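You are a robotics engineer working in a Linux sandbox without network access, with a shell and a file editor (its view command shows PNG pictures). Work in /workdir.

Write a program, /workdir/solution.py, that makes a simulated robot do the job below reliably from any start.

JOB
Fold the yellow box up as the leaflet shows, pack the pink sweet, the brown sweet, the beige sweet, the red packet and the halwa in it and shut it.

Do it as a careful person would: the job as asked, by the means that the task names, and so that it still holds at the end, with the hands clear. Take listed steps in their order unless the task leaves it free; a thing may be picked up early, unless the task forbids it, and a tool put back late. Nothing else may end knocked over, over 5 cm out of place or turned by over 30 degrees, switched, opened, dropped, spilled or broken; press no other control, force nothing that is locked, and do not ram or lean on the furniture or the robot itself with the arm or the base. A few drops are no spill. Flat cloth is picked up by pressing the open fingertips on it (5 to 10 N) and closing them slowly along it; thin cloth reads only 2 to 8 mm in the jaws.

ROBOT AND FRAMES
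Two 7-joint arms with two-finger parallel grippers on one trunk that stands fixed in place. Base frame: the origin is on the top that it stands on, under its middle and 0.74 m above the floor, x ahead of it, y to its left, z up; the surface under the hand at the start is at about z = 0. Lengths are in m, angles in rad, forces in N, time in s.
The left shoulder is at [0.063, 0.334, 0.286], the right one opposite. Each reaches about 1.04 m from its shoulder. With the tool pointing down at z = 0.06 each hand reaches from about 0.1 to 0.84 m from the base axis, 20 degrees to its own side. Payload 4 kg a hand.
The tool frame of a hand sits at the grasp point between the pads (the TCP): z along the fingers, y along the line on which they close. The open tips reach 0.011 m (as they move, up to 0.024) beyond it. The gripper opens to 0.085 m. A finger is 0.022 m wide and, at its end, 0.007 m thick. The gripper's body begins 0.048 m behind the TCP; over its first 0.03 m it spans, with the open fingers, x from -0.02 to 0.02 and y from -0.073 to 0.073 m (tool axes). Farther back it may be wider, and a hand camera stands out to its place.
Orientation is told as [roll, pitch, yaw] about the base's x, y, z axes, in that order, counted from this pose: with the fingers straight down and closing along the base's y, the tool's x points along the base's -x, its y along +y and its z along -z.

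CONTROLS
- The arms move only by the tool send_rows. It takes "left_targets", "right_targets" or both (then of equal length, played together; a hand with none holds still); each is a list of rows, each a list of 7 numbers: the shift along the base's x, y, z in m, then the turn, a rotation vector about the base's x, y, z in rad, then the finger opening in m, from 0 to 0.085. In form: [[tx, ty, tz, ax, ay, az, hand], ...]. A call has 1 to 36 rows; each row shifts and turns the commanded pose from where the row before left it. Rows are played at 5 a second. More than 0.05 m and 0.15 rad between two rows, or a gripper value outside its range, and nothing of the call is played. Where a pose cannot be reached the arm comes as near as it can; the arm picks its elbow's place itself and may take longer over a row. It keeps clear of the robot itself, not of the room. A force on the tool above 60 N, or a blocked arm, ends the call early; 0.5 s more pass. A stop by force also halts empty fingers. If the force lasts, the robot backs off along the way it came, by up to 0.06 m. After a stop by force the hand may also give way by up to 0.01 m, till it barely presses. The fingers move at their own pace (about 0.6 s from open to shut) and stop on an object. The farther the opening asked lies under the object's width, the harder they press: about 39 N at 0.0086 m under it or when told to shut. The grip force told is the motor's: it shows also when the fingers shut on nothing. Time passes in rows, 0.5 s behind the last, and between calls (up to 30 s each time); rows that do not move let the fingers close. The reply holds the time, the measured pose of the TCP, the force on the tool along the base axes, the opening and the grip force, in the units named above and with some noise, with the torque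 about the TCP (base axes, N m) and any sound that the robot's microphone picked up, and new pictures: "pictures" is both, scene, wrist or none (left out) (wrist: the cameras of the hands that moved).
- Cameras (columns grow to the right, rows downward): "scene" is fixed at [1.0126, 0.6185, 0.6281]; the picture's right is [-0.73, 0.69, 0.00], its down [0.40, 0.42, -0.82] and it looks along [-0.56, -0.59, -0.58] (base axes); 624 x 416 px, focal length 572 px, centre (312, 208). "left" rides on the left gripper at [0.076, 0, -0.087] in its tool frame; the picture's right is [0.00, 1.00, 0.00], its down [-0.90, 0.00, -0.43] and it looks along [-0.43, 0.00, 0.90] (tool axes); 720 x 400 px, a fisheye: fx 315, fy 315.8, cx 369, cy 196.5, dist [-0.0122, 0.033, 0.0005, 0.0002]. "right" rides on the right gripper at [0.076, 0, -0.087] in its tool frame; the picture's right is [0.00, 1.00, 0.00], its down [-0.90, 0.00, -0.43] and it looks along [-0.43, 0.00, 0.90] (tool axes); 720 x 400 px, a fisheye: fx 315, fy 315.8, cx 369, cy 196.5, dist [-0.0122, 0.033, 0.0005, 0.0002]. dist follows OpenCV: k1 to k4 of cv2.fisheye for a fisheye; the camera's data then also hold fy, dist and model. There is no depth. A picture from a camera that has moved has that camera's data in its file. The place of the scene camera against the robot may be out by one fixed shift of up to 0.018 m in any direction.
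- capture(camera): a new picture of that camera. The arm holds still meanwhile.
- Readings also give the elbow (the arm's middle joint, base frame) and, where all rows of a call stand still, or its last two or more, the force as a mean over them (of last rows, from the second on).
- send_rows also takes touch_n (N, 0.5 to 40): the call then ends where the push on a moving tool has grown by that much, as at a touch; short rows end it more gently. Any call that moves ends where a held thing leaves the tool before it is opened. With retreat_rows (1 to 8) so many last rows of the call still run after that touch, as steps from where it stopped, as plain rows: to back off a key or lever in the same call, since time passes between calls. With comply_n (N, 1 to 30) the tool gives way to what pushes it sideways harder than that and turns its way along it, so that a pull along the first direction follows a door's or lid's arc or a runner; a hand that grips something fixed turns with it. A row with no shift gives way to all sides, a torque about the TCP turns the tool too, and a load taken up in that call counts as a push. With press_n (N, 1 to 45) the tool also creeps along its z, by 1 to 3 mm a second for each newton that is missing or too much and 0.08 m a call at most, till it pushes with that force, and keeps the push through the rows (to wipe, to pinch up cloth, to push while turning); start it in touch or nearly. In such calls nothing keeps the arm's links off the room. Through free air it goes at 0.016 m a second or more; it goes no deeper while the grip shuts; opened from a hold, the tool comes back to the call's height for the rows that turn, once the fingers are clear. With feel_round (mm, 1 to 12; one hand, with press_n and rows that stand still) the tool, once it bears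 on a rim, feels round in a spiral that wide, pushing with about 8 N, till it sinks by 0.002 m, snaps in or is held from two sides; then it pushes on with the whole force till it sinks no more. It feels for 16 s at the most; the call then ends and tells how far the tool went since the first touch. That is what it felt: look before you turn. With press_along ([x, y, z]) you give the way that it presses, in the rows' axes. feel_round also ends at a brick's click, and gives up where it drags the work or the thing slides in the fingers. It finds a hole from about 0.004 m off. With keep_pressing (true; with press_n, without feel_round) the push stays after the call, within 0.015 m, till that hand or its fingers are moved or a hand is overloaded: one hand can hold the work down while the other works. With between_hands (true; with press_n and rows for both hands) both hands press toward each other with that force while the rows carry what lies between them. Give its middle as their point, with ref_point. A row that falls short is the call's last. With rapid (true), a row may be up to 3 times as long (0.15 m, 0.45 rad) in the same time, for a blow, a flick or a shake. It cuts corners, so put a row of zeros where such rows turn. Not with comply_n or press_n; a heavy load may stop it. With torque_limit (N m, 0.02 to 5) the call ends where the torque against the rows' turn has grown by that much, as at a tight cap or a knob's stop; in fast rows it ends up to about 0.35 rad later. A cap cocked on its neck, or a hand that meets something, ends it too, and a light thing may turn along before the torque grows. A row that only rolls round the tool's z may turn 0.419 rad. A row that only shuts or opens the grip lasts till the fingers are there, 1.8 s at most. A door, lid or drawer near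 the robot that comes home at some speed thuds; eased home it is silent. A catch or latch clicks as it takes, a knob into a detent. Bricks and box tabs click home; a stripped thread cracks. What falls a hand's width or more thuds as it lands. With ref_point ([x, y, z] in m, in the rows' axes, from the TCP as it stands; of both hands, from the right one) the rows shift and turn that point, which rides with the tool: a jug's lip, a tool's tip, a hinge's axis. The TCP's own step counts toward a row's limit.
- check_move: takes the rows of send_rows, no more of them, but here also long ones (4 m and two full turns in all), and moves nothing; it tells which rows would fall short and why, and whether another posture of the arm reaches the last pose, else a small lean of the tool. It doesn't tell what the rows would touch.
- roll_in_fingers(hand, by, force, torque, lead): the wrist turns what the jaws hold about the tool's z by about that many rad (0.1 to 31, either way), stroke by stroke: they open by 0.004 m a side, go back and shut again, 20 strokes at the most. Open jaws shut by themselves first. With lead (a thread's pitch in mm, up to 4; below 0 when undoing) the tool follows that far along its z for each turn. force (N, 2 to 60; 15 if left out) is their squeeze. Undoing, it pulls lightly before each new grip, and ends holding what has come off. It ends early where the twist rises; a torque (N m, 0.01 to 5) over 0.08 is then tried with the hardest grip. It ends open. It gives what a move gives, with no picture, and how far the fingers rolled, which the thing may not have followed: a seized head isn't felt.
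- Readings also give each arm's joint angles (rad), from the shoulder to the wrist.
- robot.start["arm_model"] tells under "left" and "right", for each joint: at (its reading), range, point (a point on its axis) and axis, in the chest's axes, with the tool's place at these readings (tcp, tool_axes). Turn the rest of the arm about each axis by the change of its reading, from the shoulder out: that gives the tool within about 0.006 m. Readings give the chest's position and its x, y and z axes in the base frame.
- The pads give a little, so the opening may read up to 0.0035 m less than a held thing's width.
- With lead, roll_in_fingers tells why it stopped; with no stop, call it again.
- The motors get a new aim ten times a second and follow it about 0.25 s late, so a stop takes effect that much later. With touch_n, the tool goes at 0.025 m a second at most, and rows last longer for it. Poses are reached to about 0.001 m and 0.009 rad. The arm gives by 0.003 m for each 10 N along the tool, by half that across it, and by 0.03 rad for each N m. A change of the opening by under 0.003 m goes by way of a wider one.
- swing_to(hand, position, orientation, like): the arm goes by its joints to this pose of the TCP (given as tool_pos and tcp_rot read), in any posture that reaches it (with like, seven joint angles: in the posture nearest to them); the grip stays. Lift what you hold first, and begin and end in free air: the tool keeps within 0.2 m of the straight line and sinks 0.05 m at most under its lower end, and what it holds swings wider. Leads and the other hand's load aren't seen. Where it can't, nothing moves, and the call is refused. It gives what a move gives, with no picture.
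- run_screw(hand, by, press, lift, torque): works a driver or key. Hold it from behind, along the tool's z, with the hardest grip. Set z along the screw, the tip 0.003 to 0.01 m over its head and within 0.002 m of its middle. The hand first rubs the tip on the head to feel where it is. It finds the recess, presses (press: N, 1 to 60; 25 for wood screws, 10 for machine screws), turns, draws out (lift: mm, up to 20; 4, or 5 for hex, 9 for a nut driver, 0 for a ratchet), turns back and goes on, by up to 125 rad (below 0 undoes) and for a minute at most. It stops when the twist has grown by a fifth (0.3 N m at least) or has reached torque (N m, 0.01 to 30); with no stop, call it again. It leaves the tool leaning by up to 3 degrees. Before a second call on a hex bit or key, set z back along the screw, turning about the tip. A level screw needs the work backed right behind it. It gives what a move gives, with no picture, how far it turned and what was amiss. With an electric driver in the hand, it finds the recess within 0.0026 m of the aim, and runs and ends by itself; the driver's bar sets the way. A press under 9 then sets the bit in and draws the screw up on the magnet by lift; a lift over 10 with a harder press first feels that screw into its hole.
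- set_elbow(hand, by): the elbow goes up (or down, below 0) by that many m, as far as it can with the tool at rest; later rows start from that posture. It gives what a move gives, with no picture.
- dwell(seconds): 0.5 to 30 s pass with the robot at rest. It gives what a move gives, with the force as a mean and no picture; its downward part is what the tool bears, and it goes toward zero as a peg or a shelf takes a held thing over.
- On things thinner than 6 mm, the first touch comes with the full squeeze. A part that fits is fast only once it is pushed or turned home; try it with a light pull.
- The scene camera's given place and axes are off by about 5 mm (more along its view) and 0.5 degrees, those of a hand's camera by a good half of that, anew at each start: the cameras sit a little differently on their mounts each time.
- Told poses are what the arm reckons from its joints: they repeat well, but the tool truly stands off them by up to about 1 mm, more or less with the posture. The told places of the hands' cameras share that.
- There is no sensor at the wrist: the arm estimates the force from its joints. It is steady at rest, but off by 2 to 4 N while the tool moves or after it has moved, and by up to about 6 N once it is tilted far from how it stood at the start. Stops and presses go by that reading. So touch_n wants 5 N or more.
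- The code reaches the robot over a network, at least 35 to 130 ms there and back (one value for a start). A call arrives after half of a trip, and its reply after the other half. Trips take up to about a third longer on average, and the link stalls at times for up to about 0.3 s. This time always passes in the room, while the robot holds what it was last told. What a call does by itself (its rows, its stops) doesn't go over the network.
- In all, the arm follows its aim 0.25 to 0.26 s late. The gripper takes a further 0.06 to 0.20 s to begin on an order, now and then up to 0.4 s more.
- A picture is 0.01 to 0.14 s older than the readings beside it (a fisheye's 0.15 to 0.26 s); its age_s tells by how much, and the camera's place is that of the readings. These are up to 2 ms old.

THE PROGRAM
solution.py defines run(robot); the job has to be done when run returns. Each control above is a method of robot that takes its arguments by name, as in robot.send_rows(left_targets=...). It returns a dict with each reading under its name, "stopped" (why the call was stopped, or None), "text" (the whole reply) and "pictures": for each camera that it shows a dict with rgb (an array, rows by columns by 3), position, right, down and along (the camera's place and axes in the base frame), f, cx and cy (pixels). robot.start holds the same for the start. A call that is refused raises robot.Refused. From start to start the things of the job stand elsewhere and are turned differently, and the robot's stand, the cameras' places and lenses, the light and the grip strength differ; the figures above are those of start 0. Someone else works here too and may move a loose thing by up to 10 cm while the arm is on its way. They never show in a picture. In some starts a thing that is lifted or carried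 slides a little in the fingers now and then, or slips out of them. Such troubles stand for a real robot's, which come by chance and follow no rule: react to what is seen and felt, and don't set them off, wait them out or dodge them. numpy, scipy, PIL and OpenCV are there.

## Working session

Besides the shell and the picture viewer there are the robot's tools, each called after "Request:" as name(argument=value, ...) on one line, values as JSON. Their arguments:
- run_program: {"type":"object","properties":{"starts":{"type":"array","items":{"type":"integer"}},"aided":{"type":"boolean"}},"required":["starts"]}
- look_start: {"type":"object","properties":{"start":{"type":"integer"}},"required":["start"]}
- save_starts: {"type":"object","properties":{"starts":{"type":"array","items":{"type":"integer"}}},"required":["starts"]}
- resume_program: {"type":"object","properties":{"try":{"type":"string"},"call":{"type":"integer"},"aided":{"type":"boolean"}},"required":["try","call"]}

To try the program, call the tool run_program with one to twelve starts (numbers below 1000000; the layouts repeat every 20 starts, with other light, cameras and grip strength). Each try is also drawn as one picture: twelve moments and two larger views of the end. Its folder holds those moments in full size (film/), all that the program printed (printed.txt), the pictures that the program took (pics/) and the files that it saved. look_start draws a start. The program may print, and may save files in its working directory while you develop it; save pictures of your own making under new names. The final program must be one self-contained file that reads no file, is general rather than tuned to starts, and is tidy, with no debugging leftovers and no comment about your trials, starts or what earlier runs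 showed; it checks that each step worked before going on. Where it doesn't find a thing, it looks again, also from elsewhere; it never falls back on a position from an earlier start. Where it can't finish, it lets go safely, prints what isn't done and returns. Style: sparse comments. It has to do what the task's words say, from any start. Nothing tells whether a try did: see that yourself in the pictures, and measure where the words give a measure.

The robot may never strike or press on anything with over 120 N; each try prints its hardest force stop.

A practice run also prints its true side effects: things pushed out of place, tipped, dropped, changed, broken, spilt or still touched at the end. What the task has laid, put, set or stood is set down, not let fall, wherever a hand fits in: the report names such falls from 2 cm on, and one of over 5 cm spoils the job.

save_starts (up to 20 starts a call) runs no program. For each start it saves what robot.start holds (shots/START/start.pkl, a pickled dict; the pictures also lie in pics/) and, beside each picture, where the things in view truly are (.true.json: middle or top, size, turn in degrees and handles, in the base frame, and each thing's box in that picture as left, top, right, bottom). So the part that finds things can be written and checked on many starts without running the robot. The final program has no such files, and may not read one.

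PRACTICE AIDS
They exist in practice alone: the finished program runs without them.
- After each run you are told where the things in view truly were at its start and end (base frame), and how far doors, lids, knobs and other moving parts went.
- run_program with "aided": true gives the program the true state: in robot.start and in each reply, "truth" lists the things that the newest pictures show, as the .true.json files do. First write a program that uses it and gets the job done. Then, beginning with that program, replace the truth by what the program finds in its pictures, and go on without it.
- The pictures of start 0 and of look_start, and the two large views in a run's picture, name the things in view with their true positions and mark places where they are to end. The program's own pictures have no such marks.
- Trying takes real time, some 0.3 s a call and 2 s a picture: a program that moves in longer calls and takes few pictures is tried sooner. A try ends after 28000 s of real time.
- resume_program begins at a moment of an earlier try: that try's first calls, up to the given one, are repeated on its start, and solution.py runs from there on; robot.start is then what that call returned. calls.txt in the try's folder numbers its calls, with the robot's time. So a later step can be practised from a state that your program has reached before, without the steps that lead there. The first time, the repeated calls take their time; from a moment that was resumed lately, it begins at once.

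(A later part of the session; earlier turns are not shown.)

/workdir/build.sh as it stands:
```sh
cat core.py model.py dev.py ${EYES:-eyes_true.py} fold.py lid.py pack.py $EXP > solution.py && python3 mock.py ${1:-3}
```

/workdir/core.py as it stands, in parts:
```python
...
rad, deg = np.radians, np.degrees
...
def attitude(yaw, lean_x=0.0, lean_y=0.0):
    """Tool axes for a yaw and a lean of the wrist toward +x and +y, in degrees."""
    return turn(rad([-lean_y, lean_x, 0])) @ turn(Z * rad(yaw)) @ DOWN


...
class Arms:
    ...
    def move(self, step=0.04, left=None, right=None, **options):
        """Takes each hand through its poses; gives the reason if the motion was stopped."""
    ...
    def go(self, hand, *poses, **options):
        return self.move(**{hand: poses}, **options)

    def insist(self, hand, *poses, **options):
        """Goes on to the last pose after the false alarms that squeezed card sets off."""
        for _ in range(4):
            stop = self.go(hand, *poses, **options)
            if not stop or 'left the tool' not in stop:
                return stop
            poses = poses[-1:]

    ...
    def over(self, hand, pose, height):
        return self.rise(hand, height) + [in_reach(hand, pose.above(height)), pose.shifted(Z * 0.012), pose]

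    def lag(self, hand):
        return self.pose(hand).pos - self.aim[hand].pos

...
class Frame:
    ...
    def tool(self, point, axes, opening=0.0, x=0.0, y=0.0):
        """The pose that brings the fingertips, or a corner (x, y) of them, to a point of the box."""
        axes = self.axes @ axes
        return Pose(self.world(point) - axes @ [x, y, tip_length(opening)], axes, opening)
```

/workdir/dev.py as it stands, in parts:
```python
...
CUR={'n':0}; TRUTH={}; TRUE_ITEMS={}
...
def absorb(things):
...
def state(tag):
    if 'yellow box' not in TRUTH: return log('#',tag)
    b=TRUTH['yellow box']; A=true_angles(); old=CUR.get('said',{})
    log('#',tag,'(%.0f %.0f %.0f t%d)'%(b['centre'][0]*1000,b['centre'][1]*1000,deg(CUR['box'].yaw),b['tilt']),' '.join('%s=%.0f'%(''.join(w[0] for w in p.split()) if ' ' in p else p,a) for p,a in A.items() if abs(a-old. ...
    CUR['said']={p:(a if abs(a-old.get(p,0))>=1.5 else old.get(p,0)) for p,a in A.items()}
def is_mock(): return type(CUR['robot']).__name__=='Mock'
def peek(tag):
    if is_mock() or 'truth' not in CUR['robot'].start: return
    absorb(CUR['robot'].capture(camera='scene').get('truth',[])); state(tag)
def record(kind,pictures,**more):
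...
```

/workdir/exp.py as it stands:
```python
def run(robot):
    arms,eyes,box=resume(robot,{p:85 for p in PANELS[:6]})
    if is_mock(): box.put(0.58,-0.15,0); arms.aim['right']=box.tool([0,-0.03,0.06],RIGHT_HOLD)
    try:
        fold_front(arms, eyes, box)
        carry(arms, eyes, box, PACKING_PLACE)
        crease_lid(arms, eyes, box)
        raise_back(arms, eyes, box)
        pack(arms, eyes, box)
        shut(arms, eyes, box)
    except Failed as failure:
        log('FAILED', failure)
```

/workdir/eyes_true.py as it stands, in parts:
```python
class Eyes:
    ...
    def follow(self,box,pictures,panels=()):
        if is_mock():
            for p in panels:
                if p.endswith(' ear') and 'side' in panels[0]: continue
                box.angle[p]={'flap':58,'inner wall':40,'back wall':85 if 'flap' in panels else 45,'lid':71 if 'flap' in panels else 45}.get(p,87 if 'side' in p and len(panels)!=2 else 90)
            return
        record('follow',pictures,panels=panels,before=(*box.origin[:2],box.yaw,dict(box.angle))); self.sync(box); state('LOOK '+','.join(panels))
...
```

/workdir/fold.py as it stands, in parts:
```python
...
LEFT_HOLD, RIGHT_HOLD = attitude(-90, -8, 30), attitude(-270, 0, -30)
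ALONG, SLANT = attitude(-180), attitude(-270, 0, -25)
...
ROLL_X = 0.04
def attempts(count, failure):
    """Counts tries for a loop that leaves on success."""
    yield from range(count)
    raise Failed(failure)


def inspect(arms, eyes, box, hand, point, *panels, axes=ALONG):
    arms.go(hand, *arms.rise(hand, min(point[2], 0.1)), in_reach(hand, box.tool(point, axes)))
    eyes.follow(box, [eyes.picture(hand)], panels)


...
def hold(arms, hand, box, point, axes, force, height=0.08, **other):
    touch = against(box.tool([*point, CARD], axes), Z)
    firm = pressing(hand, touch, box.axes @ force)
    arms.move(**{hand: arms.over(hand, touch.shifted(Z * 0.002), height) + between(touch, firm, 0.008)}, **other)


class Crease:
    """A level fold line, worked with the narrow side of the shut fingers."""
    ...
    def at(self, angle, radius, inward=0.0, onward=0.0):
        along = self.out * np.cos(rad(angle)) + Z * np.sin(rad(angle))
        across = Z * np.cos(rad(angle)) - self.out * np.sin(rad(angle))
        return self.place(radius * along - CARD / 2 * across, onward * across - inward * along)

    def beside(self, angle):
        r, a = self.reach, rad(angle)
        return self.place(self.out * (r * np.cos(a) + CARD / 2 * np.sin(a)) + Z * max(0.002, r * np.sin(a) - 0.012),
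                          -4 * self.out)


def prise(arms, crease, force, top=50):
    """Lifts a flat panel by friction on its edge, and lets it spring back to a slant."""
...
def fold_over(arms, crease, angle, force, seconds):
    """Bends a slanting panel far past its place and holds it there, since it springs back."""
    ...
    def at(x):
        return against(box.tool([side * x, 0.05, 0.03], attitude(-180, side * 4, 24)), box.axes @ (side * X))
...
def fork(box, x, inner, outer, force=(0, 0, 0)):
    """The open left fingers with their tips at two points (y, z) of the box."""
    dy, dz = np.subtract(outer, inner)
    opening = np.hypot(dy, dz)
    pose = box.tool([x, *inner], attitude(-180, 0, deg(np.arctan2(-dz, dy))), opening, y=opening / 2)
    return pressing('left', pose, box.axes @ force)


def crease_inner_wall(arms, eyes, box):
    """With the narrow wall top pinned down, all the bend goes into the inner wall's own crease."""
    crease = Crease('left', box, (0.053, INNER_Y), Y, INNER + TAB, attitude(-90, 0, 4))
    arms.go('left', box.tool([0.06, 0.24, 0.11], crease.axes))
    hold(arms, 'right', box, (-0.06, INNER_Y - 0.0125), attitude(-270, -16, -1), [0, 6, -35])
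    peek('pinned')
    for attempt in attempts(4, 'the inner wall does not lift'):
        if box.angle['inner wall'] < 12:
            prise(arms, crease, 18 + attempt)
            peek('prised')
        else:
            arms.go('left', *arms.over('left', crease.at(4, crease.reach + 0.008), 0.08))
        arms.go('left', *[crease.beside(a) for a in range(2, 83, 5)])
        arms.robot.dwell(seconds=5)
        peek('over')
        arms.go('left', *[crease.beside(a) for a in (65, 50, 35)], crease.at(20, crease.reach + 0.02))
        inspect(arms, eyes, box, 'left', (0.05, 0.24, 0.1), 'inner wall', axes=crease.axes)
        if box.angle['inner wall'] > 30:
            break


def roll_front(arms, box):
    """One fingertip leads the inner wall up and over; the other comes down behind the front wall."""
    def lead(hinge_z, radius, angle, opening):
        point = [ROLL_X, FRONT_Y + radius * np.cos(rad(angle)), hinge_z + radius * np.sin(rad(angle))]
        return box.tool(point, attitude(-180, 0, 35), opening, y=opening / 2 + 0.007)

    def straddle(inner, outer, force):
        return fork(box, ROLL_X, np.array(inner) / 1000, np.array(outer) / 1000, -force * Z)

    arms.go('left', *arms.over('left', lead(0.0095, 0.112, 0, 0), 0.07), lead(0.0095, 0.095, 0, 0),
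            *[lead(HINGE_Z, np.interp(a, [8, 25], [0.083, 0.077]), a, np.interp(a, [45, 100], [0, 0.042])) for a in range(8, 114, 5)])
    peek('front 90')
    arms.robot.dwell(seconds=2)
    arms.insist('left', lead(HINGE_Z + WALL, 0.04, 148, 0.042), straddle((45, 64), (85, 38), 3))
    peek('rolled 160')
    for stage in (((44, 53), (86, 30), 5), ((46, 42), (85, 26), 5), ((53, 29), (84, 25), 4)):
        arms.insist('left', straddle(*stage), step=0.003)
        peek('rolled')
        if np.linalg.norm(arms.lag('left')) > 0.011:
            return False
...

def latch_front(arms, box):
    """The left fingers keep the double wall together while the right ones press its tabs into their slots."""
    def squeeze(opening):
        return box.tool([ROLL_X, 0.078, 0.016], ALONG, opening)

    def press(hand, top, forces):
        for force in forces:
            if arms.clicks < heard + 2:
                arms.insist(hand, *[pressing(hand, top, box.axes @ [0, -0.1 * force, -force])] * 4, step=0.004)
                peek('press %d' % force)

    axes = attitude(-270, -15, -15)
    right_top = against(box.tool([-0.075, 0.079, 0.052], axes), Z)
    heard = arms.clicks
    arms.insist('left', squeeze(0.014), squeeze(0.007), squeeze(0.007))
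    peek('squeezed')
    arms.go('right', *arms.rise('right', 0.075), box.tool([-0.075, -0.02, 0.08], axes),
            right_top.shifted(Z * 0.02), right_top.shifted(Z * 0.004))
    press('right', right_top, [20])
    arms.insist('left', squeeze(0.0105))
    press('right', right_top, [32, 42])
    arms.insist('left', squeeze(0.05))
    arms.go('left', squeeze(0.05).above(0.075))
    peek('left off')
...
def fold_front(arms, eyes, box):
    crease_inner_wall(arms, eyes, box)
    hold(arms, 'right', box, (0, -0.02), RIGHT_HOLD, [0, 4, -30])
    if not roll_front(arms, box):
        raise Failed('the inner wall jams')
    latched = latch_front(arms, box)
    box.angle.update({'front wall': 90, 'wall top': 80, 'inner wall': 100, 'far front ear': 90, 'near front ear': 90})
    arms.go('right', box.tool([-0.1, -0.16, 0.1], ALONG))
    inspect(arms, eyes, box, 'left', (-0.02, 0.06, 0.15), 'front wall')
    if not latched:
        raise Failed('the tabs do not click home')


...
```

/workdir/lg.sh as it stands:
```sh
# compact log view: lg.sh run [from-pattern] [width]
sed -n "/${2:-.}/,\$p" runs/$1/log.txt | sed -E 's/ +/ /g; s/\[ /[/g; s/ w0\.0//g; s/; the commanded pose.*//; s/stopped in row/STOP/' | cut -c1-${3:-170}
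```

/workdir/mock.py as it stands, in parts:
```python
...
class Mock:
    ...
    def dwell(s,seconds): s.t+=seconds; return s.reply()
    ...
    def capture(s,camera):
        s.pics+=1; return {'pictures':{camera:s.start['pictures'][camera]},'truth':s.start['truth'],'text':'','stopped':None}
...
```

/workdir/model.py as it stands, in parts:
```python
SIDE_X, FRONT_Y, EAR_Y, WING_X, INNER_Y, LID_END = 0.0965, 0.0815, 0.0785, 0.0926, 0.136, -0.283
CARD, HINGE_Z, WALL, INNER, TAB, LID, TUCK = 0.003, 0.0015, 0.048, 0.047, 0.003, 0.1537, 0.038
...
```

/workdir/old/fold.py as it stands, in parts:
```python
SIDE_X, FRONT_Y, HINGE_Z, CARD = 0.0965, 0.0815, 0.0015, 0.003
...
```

View /workdir/v/a.png

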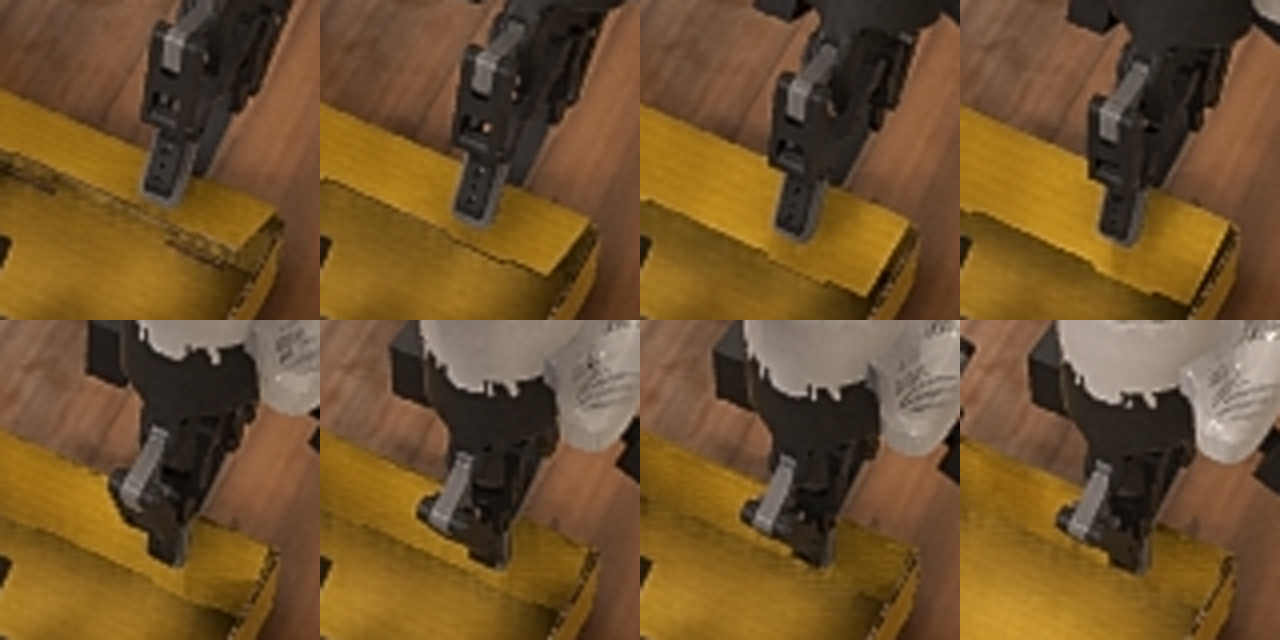

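```bash
cd /workdir && cat shape.py mock.py tools.py sheet.py
```

```text
import numpy as np
from scipy.spatial.transform import Rotation as R
DOWN=np.diag([-1.,1,-1])
def boxes(w):
    h=w/2; tip=np.interp(w,[0,0.02,0.04,0.06,0.085],[0.0238,0.0234,0.0216,0.0182,0.011])
    k=np.interp(w,[0,0.085],[0.062,0.073])
    out=[]
    for s in (1,-1):
        out.append(('pad',(0,s*(h+0.0035),tip-0.019),(0.011,0.0035,0.019)))
        out.append(('fing',(0,s*(h+0.014),tip-0.05),(0.014,0.014,0.014)))
        out.append(('link',(0,s*(k-0.02),-0.062),(0.02,0.02,0.028)))
    out+= [('body',(0,0,-0.115),(0.038,0.038,0.04)),('cam',(0.08,0,-0.103),(0.02,0.02,0.022)),('brk',(0.06,0,-0.143),(0.028,0.046,0.016)),('plug',(-0.042,0,-0.095),(0.012,0.018,0.022)),('wrist',(0,0,-0.24),(0.04,0.04,0.09))]
    return out
def corners(c,h):
    return np.array([[c[0]+a*h[0],c[1]+b*h[1],c[2]+d*h[2]] for a in(-1,1) for b in(-1,1) for d in(-1,1)])
def cloud(w,n=4):
    P=[];N=[]
    g=np.linspace(-1,1,n); G=np.array([[a,b,c] for a in g for b in g for c in g if max(abs(a),abs(b),abs(c))==1])
    for name,c,h in boxes(w): P.append(c+G*h); N+=[name]*len(G)
    return np.vstack(P),N
def axes(rot): return R.from_euler('xyz',rot).as_matrix()@DOWN
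def gap(a,b):
    best=(9,'','')
    for (p,q,flip) in ((a,b,0),(b,a,1)):
        P,N=cloud(p[2]); W=P@axes(p[1]).T+p[0]; L=(W-q[0])@axes(q[1])
        for name,c,h in boxes(q[2]):
            e=np.abs(L-c)-h; d=np.linalg.norm(np.maximum(e,0),axis=1)+np.minimum(e.max(1),0); i=d.argmin()
            if d[i]<best[0]: best=(d[i],name,N[i]) if flip else (d[i],N[i],name)
    return best
import sys, pickle, json, numpy as np, runpy, os
from scipy.spatial.transform import Rotation as R
class Refused(Exception): pass
class Mock:
    Refused=Refused
    def __init__(s,n):
        s.start=pickle.load(open(f'/workdir/shots/{n}/start.pkl','rb'))
        s.start['truth']=sum([json.load(open(f'/workdir/shots/{n}/pics/000_{c}.true.json'))['things'] for c in ('scene',)],[])
        s.st=dict(s.start); s.t=0; s.calls=0; s.pics=0; s.track=[]; s.names={}
    def reply(s,stop=None):
        s.calls+=1; s.st['clock']=s.t; s.st['stopped']=stop; s.st['text']='click' if s.names.get(s.calls-1)=='latch_front' else ''; s.st['pictures']={}; return dict(s.st)
    def send_rows(s,left_targets=None,right_targets=None,**k):
        if left_targets and right_targets: assert len(left_targets)==len(right_targets)
        n=len(left_targets or right_targets); assert 1<=n<=36
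        for i in range(n):
            for h,rows in (('left',left_targets),('right',right_targets)):
                if not rows: continue
                r=rows[i]; json.dumps(r)
                assert np.linalg.norm(r[:3])<=0.05 and np.linalg.norm(r[3:6])<=0.15 and 0<=r[6]<=0.085,r
                s.st[h+'_tool_pos']=list(np.add(s.st[h+'_tool_pos'],r[:3]))
                s.st[h+'_tcp_rot']=list((R.from_rotvec(r[3:6])*R.from_euler('xyz',s.st[h+'_tcp_rot'])).as_euler('xyz'))
                s.st[h+'_grip_width']=r[6]
            s.track.append((s.calls,{h:(s.st[h+'_tool_pos'],s.st[h+'_tcp_rot'],s.st[h+'_grip_width']) for h in('left','right')}))
        json.dumps(k); s.t+=0.2*n+0.6; import traceback; s.names[s.calls]=[f.name for f in traceback.extract_stack() if f.name not in('go','move','insist','send_rows')][-1]
        return s.reply('the force on the tool changed' if 'touch_n' in k else None)
    def swing_to(s,hand,position,orientation,like=None):
        s.st[hand+'_tool_pos']=position; s.st[hand+'_tcp_rot']=orientation; s.t+=4; return s.reply()
    def dwell(s,seconds): s.t+=seconds; return s.reply()
    def set_elbow(s,hand,by): return s.reply()
    def check_move(s,**k): return {'text':''}
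    def capture(s,camera):
        s.pics+=1; return {'pictures':{camera:s.start['pictures'][camera]},'truth':s.start['truth'],'text':'','stopped':None}
if __name__=='__main__':
    os.makedirs('/tmp/m',exist_ok=True); os.chdir('/tmp/m')
    m=Mock(int(sys.argv[1])); runpy.run_path('/workdir/solution.py')['run'](m); print('ok: t=%.0f calls=%d pics=%d'%(m.t,m.calls,m.pics))
    pickle.dump(m.track,open('/tmp/m/track.pkl','wb'))
    import shape; sys.path.insert(0,'/workdir')
    worst={}
    for call,st in m.track:
        l,r=st['left'],st['right']
        if np.linalg.norm(np.subtract(l[0],r[0]))<0.3:
            g=shape.gap(l,r)
            if g[0]<worst.get(call,(0.015,))[0]: worst[call]=g+(np.round(l[0],3),np.round(r[0],3))
    for c,g in worst.items(): print('call',c+1,m.names[c],'gap %.0f'%(g[0]*1000),*g[1:])
import numpy as np, cv2, json, glob, pickle
def load(path):
    c=json.load(open(path.replace('.png','.json')))
    c={k:(np.array(v) if isinstance(v,list) else v) for k,v in c.items()}
    c['rgb']=cv2.imread(path)[:,:,::-1].copy()
    return c
def project(c,P):
    d=np.asarray(P,float)-c['position']
    x,y,z=d@c['right'],d@c['down'],d@c['along']
    if c.get('model')=='fisheye':
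        r=np.hypot(x,y)+1e-12; t=np.arctan2(r,z); k=c['dist']
        td=t*(1+k[0]*t**2+k[1]*t**4+k[2]*t**6+k[3]*t**8)
        return np.stack([c['cx']+c['f']*td*x/r,c['cy']+c['fy']*td*y/r],-1)
    return np.stack([c['cx']+c['f']*x/z,c['cy']+c['f']*y/z],-1)
def ortho(c,o,psi,xr,yr,z,res):
    xs=np.arange(xr[0],xr[1],res); ys=np.arange(yr[0],yr[1],res)
    Y,X=np.meshgrid(ys,xs)
    P=np.stack([o[0]+X*np.cos(psi)-Y*np.sin(psi),o[1]+X*np.sin(psi)+Y*np.cos(psi),X*0+z],-1)
    uv=project(c,P).astype(np.float32)
    return cv2.remap(c['rgb'],uv[...,0],uv[...,1],cv2.INTER_CUBIC)
def grid(im,xr,yr,res,step=0.02):
    im=im.copy()
    for x in np.arange(np.ceil(xr[0]/step)*step,xr[1],step):
        r=int(round((x-xr[0])/res)); im[r,::4]=(0,0,255); cv2.putText(im,'%d'%round(x*1000),(0,r),0,0.4,(255,255,255))
    for y in np.arange(np.ceil(yr[0]/step)*step,yr[1],step):
        r=int(round((y-yr[0])/res)); im[::4,min(r,im.shape[1]-1)]=(0,0,255); cv2.putText(im,'%d'%round(y*1000),(r,10),0,0.4,(255,255,255))
    return im
def save(n,im): cv2.imwrite(n,im[:,:,::-1])
from tools import *
ims=[]
for n in range(20):
    c=load(f'shots/{n}/pics/000_scene.png')
    xr,yr,res=(0.25,0.85),(-0.7,0.5),0.004
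    im=ortho(c,(0,0),0,xr,yr,0,res).copy()
    for y in(-0.47,-0.35,0): im[::2,int((y-yr[0])/res)]=(0,255,255)
    for x in(0.43,0.72): im[int((x-xr[0])/res),::2]=(0,255,255)
    cv2.putText(im,str(n),(3,14),0,0.5,(255,0,0),2); ims.append(im[:150,:300])
save('v/a.png',np.vstack([np.hstack(ims[i:i+4]) for i in range(0,20,4)]))
```

```bash
cd /workdir && python3 - <<'E'
s=open('fold.py').read()
a=s.index('def crease_inner_wall'); b=s.index('def latch_front')
new='''def crease_inner_wall(arms, eyes, box):
    """With the narrow wall top pinned down, all the bend goes into the inner wall's own crease."""
    axes = attitude(-90, 3, 3)
    middle, tab = Crease('left', box, (0.015, INNER_Y), Y, INNER, axes), Crease('left', box, (0.06, INNER_Y), Y, INNER + TAB, axes)
    arms.go('left', box.tool([0.05, 0.24, 0.11], axes))
    for attempt in attempts(4, 'the inner wall does not lift'):
        hold(arms, 'right', box, (-0.02, INNER_Y - 0.013), attitude(-270, -32, 0), [0, 8, -38])
        peek('pinned')
        if box.angle['inner wall'] < 12:
            prise(arms, middle, 17 + attempt)
            peek('prised')
        else:
            arms.go('left', *arms.over('left', tab.at(4, tab.reach + 0.008), 0.08))
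        arms.go('left', tab.at(4, tab.reach + 0.008), *[tab.beside(a) for a in range(2, 88, 5)])
        arms.robot.dwell(seconds=5)
        peek('over')
        arms.go('left', *[tab.beside(a) for a in (65, 50, 35)], tab.at(20, tab.reach + 0.02))
        inspect(arms, eyes, box, 'left', (0.05, 0.24, 0.1), 'inner wall', axes=axes)
        if box.angle['inner wall'] > 30:
            break


def roll_front(arms, box):
    """One fingertip leads the inner wall up and over; the other comes down behind the front wall."""
    def lead(radius, angle, opening, hinge_z=HINGE_Z):
        point = [ROLL_X, FRONT_Y + radius * np.cos(rad(angle)), hinge_z + radius * np.sin(rad(angle))]
        return box.tool(point, attitude(-180, 0, 35), opening, y=opening / 2 + 0.007)

    def straddle(inner, outer):
        return fork(box, ROLL_X, np.array(inner) / 1000, np.array(outer) / 1000)

    arms.go('left', *arms.over('left', lead(0.112, 0, 0, 0.0095), 0.07), lead(0.095, 0, 0, 0.0095),
            *[lead(np.interp(a, [8, 25], [0.083, 0.078]), a, np.interp(a, [45, 100], [0, 0.042])) for a in range(8, 114, 5)])
    peek('front 90', 'left')
    arms.robot.dwell(seconds=2)
    for stage in (((48, 62), (84, 35)), ((48, 52), (84, 26)), ((51, 42), (84, 23)), ((56, 34), (84, 22)), ((63, 28), (84, 24)),
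                  ((67, 24), (84, 24))):
        arms.insist('left', straddle(*stage), step=0.003)
        peek('rolled %.1f' % (arms.aim['left'].opening * 1000), 'left')
        if np.linalg.norm(arms.lag('left')) > 0.016:
            return False
    arms.insist('left', straddle((67, 16), (84, 16)), step=0.003)
    peek('rolled 250', 'left')
    return True


'''
open('fold.py','w').write(s[:a]+new+s[b:])
s=open('dev.py').read()
s=s.replace("""def peek(tag):
    if is_mock() or 'truth' not in CUR['robot'].start: return
    absorb(CUR['robot'].capture(camera='scene').get('truth',[])); state(tag)""","""def peek(tag,camera='scene'):
    if is_mock() or 'truth' not in CUR['robot'].start: return
    absorb(CUR['robot'].capture(camera=camera).get('truth',[])); state(tag)""")
open('dev.py','w').write(s)
s=open('fold.py').read()
s=s.replace("peek('squeezed')","peek('squeezed', 'left')")
open('fold.py','w').write(s)
E
EXP=exp.py sh build.sh 11
```

```text
ok: t=390 calls=133 pics=34
```

Request:
resume_program(try="030_start11", call=61, aided=true)

```text
start 11: the program ran to its end; ended at 249 s after 63 calls; force stops 0; side effects: none; picture: runs/032_start11/film.png
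truly, at the start (base frame, m): yellow box middle [0.6, 0.009, 0.002], turned 149.0 degrees; sweet middle [0.296, 0.451, 0.014], turned -13.0 degrees; yellow box inside top [0.599, 0.007, 0.003], turned 149.0 degrees; sweet middle [0.389, 0.429, 0.014], turned -13.0 degrees; sweet middle [0.481, 0.408, 0.013], turned -13.0 degrees; red packet middle [0.416, 0.339, 0.014], turned -13.0 degrees; halwa middle [0.318, 0.361, 0.015], turned -103.0 degrees; sweet box leaflet middle [0.263, -0.007, 0.133], turned 78.0 degrees; sweet tray middle [0.376, 0.389, 0.005], turned -103.0 degrees; yellow box right back ear middle [0.442, -0.018, 0.002], turned to 0.0 degrees (shut 90.0, open 0.0); yellow box right side middle [0.497, 0.072, 0.002], turned to 0.0 degrees (shut 90.0, open 0.0); yellow box right lid wing middle [0.396, -0.112, 0.002], turned to 0.0 degrees (shut 90.0, open 0.0); yellow box right front ear middle [0.553, 0.163, 0.002], turned to -0.0 degrees (shut 90.0, open 0.0); yellow box back wall middle [0.545, -0.082, 0.002], turned to -0.0 degrees (shut 90.0, open 0.0); yellow box lid middle [0.492, -0.167, 0.002], turned to 0.0 degrees (shut 90.0, open 0.0); yellow box front wall middle [0.655, 0.099, 0.002], turned to -0.0 degrees (shut 90.0, open 0.0)
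truly, at the end (base frame, m): yellow box middle [0.58, -0.142, 0.002], turned -173.0 degrees; sweet middle [0.296, 0.451, 0.014], turned -13.0 degrees; yellow box inside top [0.58, -0.144, 0.003], turned -173.0 degrees; sweet middle [0.389, 0.429, 0.014], turned -13.0 degrees; sweet middle [0.481, 0.408, 0.013], turned -13.0 degrees; red packet middle [0.416, 0.339, 0.014], turned -13.0 degrees; halwa middle [0.318, 0.361, 0.015], turned -103.0 degrees; yellow box right lid wing middle [0.494, -0.362, 0.002], turned to 0.6 degrees (shut 90.0, open 0.0); yellow box right back ear middle [0.52, -0.231, 0.025], turned to 83.0 degrees (shut 90.0, open 0.0); yellow box right front ear middle [0.503, -0.067, 0.025], turned to 81.1 degrees (shut 90.0, open 0.0); yellow box inner wall middle [0.565, -0.01, 0.03], turned to 91.8 degrees (shut 90.0, open 0.0); yellow box right side middle [0.484, -0.153, 0.026], turned to 90.5 degrees (shut 90.0, open 0.0); yellow box left front ear middle [0.638, -0.053, 0.027], turned to 82.8 degrees (shut 90.0, open 0.0); yellow box front wall middle [0.568, -0.037, 0.004], turned to 5.6 degrees (shut 90.0, open 0.0); yellow box lid middle [0.603, -0.347, 0.002], turned to 0.0 degrees (shut 90.0, open 0.0); yellow box back wall middle [0.592, -0.247, 0.002], turned to -0.0 degrees (shut 90.0, open 0.0)
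truly, parts that move: yellow box right back ear turns from 90 (shut) to 0 (open) degrees: 0 at the start, 0 to 83.1 on the way, 83 at the end; yellow box right side turns from 90 (shut) to 0 (open) degrees: 0 at the start, 0 to 92 on the way, 90.5 at the end; yellow box right lid wing turns from 90 (shut) to 0 (open) degrees: 0 at the start, 0 to 0.6 on the way, 0.6 at the end; yellow box right front ear turns from 90 (shut) to 0 (open) degrees: -0 at the start, -0 to 85.1 on the way, 81.1 at the end; yellow box back wall turns from 90 (shut) to 0 (open) degrees: -0 at the start, -0 to 0.2 on the way, -0 at the end; yellow box lid turns from 90 (shut) to 0 (open) degrees: 0 at the start, -0.2 to 0 on the way, 0 at the end; yellow box front wall turns from 90 (shut) to 0 (open) degrees: -0 at the start, -0.3 to 17.9 on the way, 5.6 at the end; yellow box left back ear turns from 90 (shut) to 0 (open) degrees: 82.1 at the start, 82 to 82.1 on the way, 82 at the end
```

```bash
cd /workdir && sh lg.sh 032_start11 . 200; ls runs/032_start11/pics | tail -30
```

```text
 161.5 resume r[-8 -33 48] e20 F[-1 2 -2] 
# resumed (575 -151 0 t0) fs=92 ns=92 ffe=83 nfe=81 fbe=82 nbe=83
 164.7 crease_inner_wall l[51 239 110] e1 F[-2 0 0] 
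 168.3 hold r[-20 123 4] e23 F[-2 -7 33] 
# pinned (573 -152 0 t0) 
 171.9 prise l[18 193 1] e13 F[-2 17 4] 
 175.3 prise l[18 179 34] e12 F[0 14 6] 
 176.6 prise l[17 203 3] e1 F[0 0 -1] 
# prised (573 -152 0 t0) iw=14
 181.3 crease_inner_wall l[63 154 39] e5 F[-2 7 1] 
# over (573 -152 0 t0) wt=6 iw=78
 188.5 crease_inner_wall l[62 214 23] e1 F[0 0 -2] 
 189.9 inspect l[52 240 101] e1 F[1 0 0] 
# LOOK inner wall (573 -152 0 t0) wt=1 iw=43
 193.8 hold r[1 -20 8] e21 F[0 -3 30] 
 201.6 roll_front l[40 102 67] e2 F[-2 1 1] w33.3 
 203.7 roll_front l[40 73 58] e1 F[0 1 2] w42.4 
# front 90 (573 -152 0 t0) fs=89 ns=88 fw=18 wt=10 iw=124
 208.6 roll_front l[41 65 50] e2 F[0 0 1] w44.8 
# rolled 45.0 (573 -152 0 t0) ffe=86 fw=10 wt=6 iw=137
 210.1 roll_front l[40 65 40] e2 F[0 -2 2] w44.8 
# rolled 44.4 (573 -152 0 t0) fw=4 iw=147
 211.3 roll_front l[40 66 34] e2 F[1 -1 2] w38.4 
# rolled 38.1 (573 -152 0 t0) iw=149
 212.3 roll_front l[40 69 29] e2 F[-1 -3 2] w30.4 
# rolled 30.5 (573 -152 0 t0) 
 213.4 roll_front l[40 73 26] e1 F[0 -1 0] w21.1 
# rolled 21.4 (573 -152 0 t0) iw=146
 215.0 roll_front l[41 74 25] e2 F[1 -1 3] w17.3 
# rolled 17.0 (573 -152 0 t0) fw=6 iw=143
 216.3 roll_front l[40 73 18] e3 F[2 -4 3] w17.3 
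# rolled 250 (573 -152 0 t0) ffe=88 fw=1 iw=152
 218.2 latch_front l[40 77 16] e1 F[-2 -1 2] w8.0 
# squeezed (573 -152 0 t0) fw=5 iw=154
 221.1 latch_front r[-74 79 61] e2 F[0 0 -1] 
 223.3 press r[-76 75 47] e4 F[2 1 4] 
# press 20 (573 -152 0 t0) nfe=84
 224.8 latch_front l[40 77 17] e1 F[-1 -2 2] w10.9 
 226.6 press r[-75 75 46] e12 F[4 3 14] 
# press 32 (573 -151 0 t0) ns=92
 228.3 press r[-75 74 45] e17 F[5 4 20] 
# press 42 (573 -151 0 t0) 
 229.2 latch_front l[39 74 17] e3 F[-3 -3 2] w49.9 
 230.3 latch_front l[40 77 75] e1 F[0 -1 0] w49.6 
# left off (580 -142 6 t0) ffe=83 wt=1 iw=92
 232.2 latch_front l[50 61 56] e1 F[1 0 0] 
 233.6 press r[-76 73 45] e14 F[1 2 18] 
# press 35 (580 -142 6 t0) 
 235.7 press l[47 62 42] e1 F[-1 -1 -1] 
# press 15 (580 -142 7 t0) 
 237.6 press l[45 63 34] e1 F[-1 0 0] 
# press 28 (580 -142 7 t0) 
 239.5 press l[43 63 26] e1 F[-1 0 -1] 
# press 40 (580 -142 7 t0) 
 241.0 latch_front l[43 63 80] e2 F[0 0 -1] 
 243.8 latch_front r[-103 -9 98] e2 F[-1 1 -2] 
 247.0 fold_front r[-126 -157 101] e2 F[1 2 -1] 
 248.8 inspect l[-21 52 150] e1 F[2 0 -2] 
# LOOK front wall (580 -142 7 t0) nfe=81
FAILED the tabs do not click home
114_left.json
114_left.png
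117_left.json
117_left.png
119_left.json
119_left.png
121_left.json
121_left.png
123_left.json
123_left.png
125_left.json
125_left.png
128_scene.json
128_scene.png
131_scene.json
131_scene.png
133_scene.json
133_scene.png
136_scene.json
136_scene.png
139_scene.json
139_scene.png
141_scene.json
141_scene.png
143_scene.json
143_scene.png
145_scene.json
145_scene.png
150_left.json
150_left.png
```

```bash
cd /workdir
python3 - <<'E'
s=open('fold.py').read()
a=s.index('def roll_front'); b=s.index('def latch_front')
new='''def raise_front(arms, eyes, box):
    inner = Crease('left', box, (0.05, INNER_Y), Y, INNER + TAB, attitude(-90))
    front = Crease('left', box, (0.0, FRONT_Y), Y, INNER_Y + CARD / 2 - FRONT_Y, inner.axes)
    hold(arms, 'right', box, (0, -0.02), RIGHT_HOLD, [0, 8, -35])
    for attempt in attempts(3, 'the inner wall does not stay over'):
        arms.go('left', *arms.over('left', inner.at(4, inner.reach + 0.008), 0.08))
        fold_over(arms, inner, 146 + 3 * attempt, 7, 5)
        inspect(arms, eyes, box, 'left', (0.03, 0.18, 0.11), 'inner wall', axes=inner.axes)
        if box.angle['inner wall'] > 75:
            break
    for attempt in attempts(4, 'the front wall does not lift'):
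        if box.angle['front wall'] < 12:
            prise(arms, front, 17 + attempt)
            peek('prised')
        else:
            arms.go('left', *arms.over('left', front.at(4, front.reach + 0.008), 0.08))
        arms.go('left', *[front.beside(a) for a in range(2, 93, 6)])
        arms.robot.dwell(seconds=5)
        peek('over')
        arms.go('left', *[front.beside(a) for a in (75, 60, 45)], front.at(25, front.reach + 0.02))
        inspect(arms, eyes, box, 'left', (ROLL_X, 0.17, 0.1), 'front wall', 'inner wall')
        if box.angle['front wall'] > 30:
            break


def roll_front(arms, box):
    """One finger stands the front wall up, and the other swings the inner wall down over the ears."""
    def straddle(inner, outer, push):
        return fork(box, ROLL_X, np.array(inner) / 1000, np.array(outer) / 1000, -push * Y)

    arms.go('left', straddle((95, 115), (150, 63), 0), straddle((67, 67), (122, 15), 0))
    for stage in (((29, 79), (84, 27), 7), ((41, 58), (84, 26), 7), ((43, 45), (84, 24), 7), ((49, 34), (84, 22), 6),
                  ((58, 25), (84, 20), 4), ((66, 20), (84, 19), 2)):
        arms.insist('left', straddle(*stage), step=0.004)
        peek('rolled %.1f' % (arms.aim['left'].opening * 1000), 'left')
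        if np.linalg.norm(arms.lag('left')) > 0.02:
            return False
    return True


'''
s=s[:a]+new+s[b:]
s=s.replace("""    hold(arms, 'right', box, (0, -0.02), RIGHT_HOLD, [0, 4, -30])
    if not roll_front""","""    raise_front(arms, eyes, box)
    if not roll_front""")
s=s.replace("return box.tool([ROLL_X, 0.078, 0.016], ALONG, opening)","return box.tool([ROLL_X, 0.078, 0.018], ALONG, opening)")
open('fold.py','w').write(s)
s=open('eyes_true.py').read()
s=s.replace("'inner wall':40,","'inner wall':90,'front wall':48,")
open('eyes_true.py','w').write(s)
E
EXP=exp.py sh build.sh 11
```

```text
ok: t=419 calls=142 pics=36
```

Request:
resume_program(try="030_start11", call=61, aided=true)

```text
start 11: the program ran to its end; ended at 282 s after 76 calls; force stops 0; side effects: none; picture: runs/033_start11/film.png
truly, at the start (base frame, m): yellow box middle [0.6, 0.009, 0.002], turned 149.0 degrees; sweet middle [0.296, 0.451, 0.014], turned -13.0 degrees; yellow box inside top [0.599, 0.007, 0.003], turned 149.0 degrees; sweet middle [0.389, 0.429, 0.014], turned -13.0 degrees; sweet middle [0.481, 0.408, 0.013], turned -13.0 degrees; red packet middle [0.416, 0.339, 0.014], turned -13.0 degrees; halwa middle [0.318, 0.361, 0.015], turned -103.0 degrees; sweet box leaflet middle [0.263, -0.007, 0.133], turned 78.0 degrees; sweet tray middle [0.376, 0.389, 0.005], turned -103.0 degrees; yellow box right back ear middle [0.442, -0.018, 0.002], turned to 0.0 degrees (shut 90.0, open 0.0); yellow box right side middle [0.497, 0.072, 0.002], turned to 0.0 degrees (shut 90.0, open 0.0); yellow box right lid wing middle [0.396, -0.112, 0.002], turned to 0.0 degrees (shut 90.0, open 0.0); yellow box right front ear middle [0.553, 0.163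, 0.002], turned to -0.0 degrees (shut 90.0, open 0.0); yellow box back wall middle [0.545, -0.082, 0.002], turned to -0.0 degrees (shut 90.0, open 0.0); yellow box lid middle [0.492, -0.167, 0.002], turned to 0.0 degrees (shut 90.0, open 0.0); yellow box front wall middle [0.655, 0.099, 0.002], turned to -0.0 degrees (shut 90.0, open 0.0)
truly, at the end (base frame, m): yellow box middle [0.574, -0.151, 0.002], turned -180.0 degrees; sweet middle [0.296, 0.451, 0.014], turned -13.0 degrees; yellow box inside top [0.574, -0.152, 0.003], turned -180.0 degrees; sweet middle [0.389, 0.429, 0.014], turned -13.0 degrees; sweet middle [0.481, 0.408, 0.013], turned -13.0 degrees; red packet middle [0.416, 0.339, 0.014], turned -13.0 degrees; halwa middle [0.318, 0.361, 0.015], turned -103.0 degrees; yellow box inner wall middle [0.573, -0.063, 0.049], turned to 83.9 degrees (shut 90.0, open 0.0); yellow box right lid wing middle [0.465, -0.361, 0.002], turned to 0.6 degrees (shut 90.0, open 0.0); yellow box right back ear middle [0.505, -0.233, 0.025], turned to 82.8 degrees (shut 90.0, open 0.0); yellow box wall top middle [0.573, -0.04, 0.043], turned to 37.5 degrees (shut 90.0, open 0.0); yellow box right front ear middle [0.507, -0.072, 0.025], turned to 87.9 degrees (shut 90.0, open 0.0); yellow box front wall middle [0.573, -0.054, 0.021], turned to 52.2 degrees (shut 90.0, open 0.0); yellow box lid middle [0.575, -0.357, 0.002], turned to 0.0 degrees (shut 90.0, open 0.0); yellow box back wall middle [0.575, -0.257, 0.002], turned to -0.0 degrees (shut 90.0, open 0.0); yellow box left front ear middle [0.641, -0.071, 0.025], turned to 87.9 degrees (shut 90.0, open 0.0)
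truly, parts that move: yellow box right back ear turns from 90 (shut) to 0 (open) degrees: 0 at the start, 0 to 83.1 on the way, 82.8 at the end; yellow box right side turns from 90 (shut) to 0 (open) degrees: 0 at the start, 0 to 92 on the way, 90.7 at the end; yellow box right lid wing turns from 90 (shut) to 0 (open) degrees: 0 at the start, 0 to 0.7 on the way, 0.6 at the end; yellow box right front ear turns from 90 (shut) to 0 (open) degrees: -0 at the start, -0 to 93.6 on the way, 87.9 at the end; yellow box back wall turns from 90 (shut) to 0 (open) degrees: -0 at the start, -0.1 to 0.2 on the way, -0 at the end; yellow box lid turns from 90 (shut) to 0 (open) degrees: 0 at the start, -0.2 to 0 on the way, 0 at the end; yellow box front wall turns from 90 (shut) to 0 (open) degrees: -0 at the start, -0.3 to 90.8 on the way, 52.2 at the end; yellow box left back ear turns from 90 (shut) to 0 (open) degrees: 82.1 at the start, 81.8 to 82.1 on the way, 81.8 at the end
```

```bash
cd /workdir && sh lg.sh 033_start11 "LOOK inner" 200; ls runs/033_start11/pics | grep left.png | tr '\n' ' '
```

```text
# LOOK inner wall (573 -152 0 t0) wt=1 iw=43
 195.6 hold r[-1 -20 8] e24 F[-2 -8 38] 
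 197.6 raise_front l[50 204 4] e1 F[-2 -1 0] 
 202.8 fold_over l[50 114 21] e1 F[1 3 2] 
# over (572 -152 0 t0) wt=9 iw=144
 210.7 fold_over l[52 163 76] e1 F[0 -1 -1] 
 211.8 inspect l[31 179 110] e1 F[0 -1 -1] 
# LOOK inner wall (572 -152 0 t0) iw=84
 215.4 prise l[1 149 1] e15 F[-2 18 6] 
 218.8 prise l[-2 122 38] e4 F[1 5 1] 
 220.2 prise l[1 157 4] e1 F[0 -1 -1] 
# prised (572 -152 0 t0) fs=87 ns=86 fw=26 wt=2
 224.1 raise_front l[0 94 46] e5 F[-2 10 -1] 
# over (572 -152 0 t0) fs=86 ns=84 ffe=95 nfe=94 fw=91
 231.2 raise_front l[0 162 32] e1 F[0 -1 -1] 
 235.3 inspect l[41 170 100] e1 F[0 -2 -1] 
# LOOK front wall,inner wall (573 -152 0 t0) ffe=84 fw=51
 237.7 roll_front l[41 93 41] e2 F[-2 -1 -1] w76.0 
 240.7 roll_front l[41 54 53] e4 F[-2 5 -4] w76.8 
# rolled 75.7 (573 -151 0 t0) ffe=90 nfe=90 fw=90
 242.0 roll_front l[42 60 42] e5 F[0 6 0] w53.6 
# rolled 53.6 (573 -151 0 t0) ffe=92 iw=87
 243.2 roll_front l[41 61 39] e7 F[1 1 1] w43.5 STOP 2 (left hand): the held thing left the tool
 244.2 roll_front l[41 58 36] e2 F[0 0 2] w46.7 
# rolled 46.1 (573 -158 0 t0) ffe=88 nfe=88 fw=80 wt=4 iw=110
 245.3 roll_front l[39 67 30] e1 F[1 -2 2] w36.8 
# rolled 37.0 (573 -159 0 t0) fs=87 ns=87 fw=85 iw=122
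 246.4 roll_front l[39 73 24] e2 F[1 -2 4] w26.4 
# rolled 26.5 (573 -157 0 t0) fs=89 ns=89 nfe=90 fw=90 wt=7 iw=138
 248.0 roll_front l[39 75 22] e4 F[-2 -4 4] w20.3 
# rolled 18.0 (573 -155 0 t0) ffe=90 wt=18 iw=136
 249.5 latch_front l[39 78 21] e5 F[-1 -4 5] w17.6 
# squeezed (573 -151 0 t0) wt=28 iw=133
 252.8 latch_front r[-75 78 60] e1 F[0 1 -1] 
 255.5 press r[-76 77 54] e12 F[-2 0 18] 
# press 20 (574 -151 0 t0) fs=91 ns=91 wt=58 iw=121
 257.3 latch_front l[39 78 16] e2 F[-1 -2 0] w11.2 
 259.1 press r[-77 76 53] e19 F[-1 0 30] 
# press 32 (574 -151 0 t0) wt=69 iw=109
 260.8 press r[-77 76 53] e24 F[0 2 36] 
# press 42 (574 -151 0 t0) 
 262.2 latch_front l[39 78 17] e2 F[-1 -2 -1] w49.9 
 263.2 latch_front l[39 78 75] e1 F[-1 -1 -2] w49.9 
# left off (574 -151 0 t0) 
 265.1 latch_front l[49 77 56] e1 F[-1 0 -1] 
 266.5 press r[-77 76 53] e21 F[0 1 33] 
# press 35 (574 -151 0 t0) 
 268.6 press l[49 76 53] e11 F[-1 1 13] 
# press 15 (574 -151 0 t0) 
 270.6 press l[49 76 52] e20 F[0 2 21] 
# press 28 (574 -151 0 t0) 
 272.5 press l[49 76 52] e28 F[2 2 29] 
# press 40 (574 -151 0 t0) 
 274.1 latch_front l[48 78 78] e3 F[0 1 0] 
 276.9 latch_front r[-96 -13 96] e1 F[-1 0 -2] 
 280.1 fold_front r[-101 -162 100] e1 F[0 1 -3] 
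 281.7 inspect l[-21 60 149] e1 F[1 0 0] 
# LOOK front wall (574 -151 0 t0) ffe=88 nfe=88 fw=52 wt=38 iw=84
FAILED the tabs do not click home
084_left.png 086_left.png 103_left.png 113_left.png 124_left.png 127_left.png 130_left.png 133_left.png 135_left.png 137_left.png 139_left.png 141_left.png 167_left.png 
```

```bash
cd /workdir && grep -l click runs/*/log.txt; for f in $(grep -l "click" runs/0{1,2}*/log.txt); do echo == $f; grep -B7 -A3 "click" $f | sed -E 's/ +/ /g' | cut -c1-220 | head -24; done; ls runs/033_start11 runs/033_start11/pics | tail -40 | tr '\n' ' '
```

```text
runs/019_start11/log.txt
runs/030_start0/log.txt
runs/030_start18/log.txt
runs/030_start2/log.txt
runs/030_start4/log.txt
runs/030_start7/log.txt
runs/031_start11/log.txt
runs/032_start11/log.txt
runs/033_start11/log.txt
== runs/019_start11/log.txt
 q [0.81, 1.096, 0.44, 0.956, -0.442, 1.161, -0.415] [0.744, 0.654, 0.539, 1.953, -1.173, 0.59, -0.925]
 193.1 r tip[-62 76 53] e3/1 F[-4 -5 5] w0.0 
# press 10 [0.583, -0.146, 0.002] -180.0 0 bw=-1 fw=90 iw=119 lbe=80 lfe=90 ls=88 rbe=79 rs=88 wt=60
 194.4 r tip[-66 73 52] e9/1 F[-4 -4 16] w0.0 
# press 20 [0.583, -0.146, 0.002] -180.0 0 bw=-1 fw=90 iw=119 lbe=80 lfe=90 ls=88 rbe=79 rs=88 wt=61
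 195.7 r tip[-66 74 52] e16/2 F[-3 -3 25] w0.0 
# press 30 [0.583, -0.146, 0.002] -180.0 1 bw=-1 fw=90 iw=115 lbe=80 lfe=90 ls=88 rbe=79 rs=88 wt=65
 197.2 r tip[-66 74 51] e22/2 F[-2 1 4] w0.0 heard: click, click | stopped in row 3 (left hand): the held thing left the tool; the commanded pose is now the measured one
# press 40 [0.583, -0.145, 0.002] 180.0 0 bw=-0 fw=90 iw=99 lbe=80 lfe=90 ls=89 rbe=79 rs=89 wt=80
 198.6 l tip[ 0 76 16] e5/0 F[0 1 1] w30.1 
# open [0.583, -0.145, 0.002] 180.0 0 bw=-0 fw=90 iw=99 lbe=80 lfe=90 ls=89 rbe=79 rs=89 wt=80
113_left.json 113_left.png 118_scene.json 118_scene.png 121_scene.json 121_scene.png 124_left.json 124_left.png 127_left.json 127_left.png 130_left.json 130_left.png 133_left.json 133_left.png 135_left.json 135_left.png 137_left.json 137_left.png 139_left.json 139_left.png 141_left.json 141_left.png 145_scene.json 145_scene.png 148_scene.json 148_scene.png 150_scene.json 150_scene.png 153_scene.json 153_scene.png 156_scene.json 156_scene.png 158_scene.json 158_scene.png 160_scene.json 160_scene.png 162_scene.json 162_scene.png 167_left.json 167_left.png 
```

```bash
cd /workdir && python3 - <<'E'
import cv2,numpy as np
ims=[cv2.imread('runs/033_start11/pics/%03d_left.png'%n)[130:400,190:550] for n in (124,127,130,133,135,137,139,141)]
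cv2.imwrite('v/a.png',np.vstack([np.hstack(ims[:4]),np.hstack(ims[4:])]))
E
```

```text
(no output)
```

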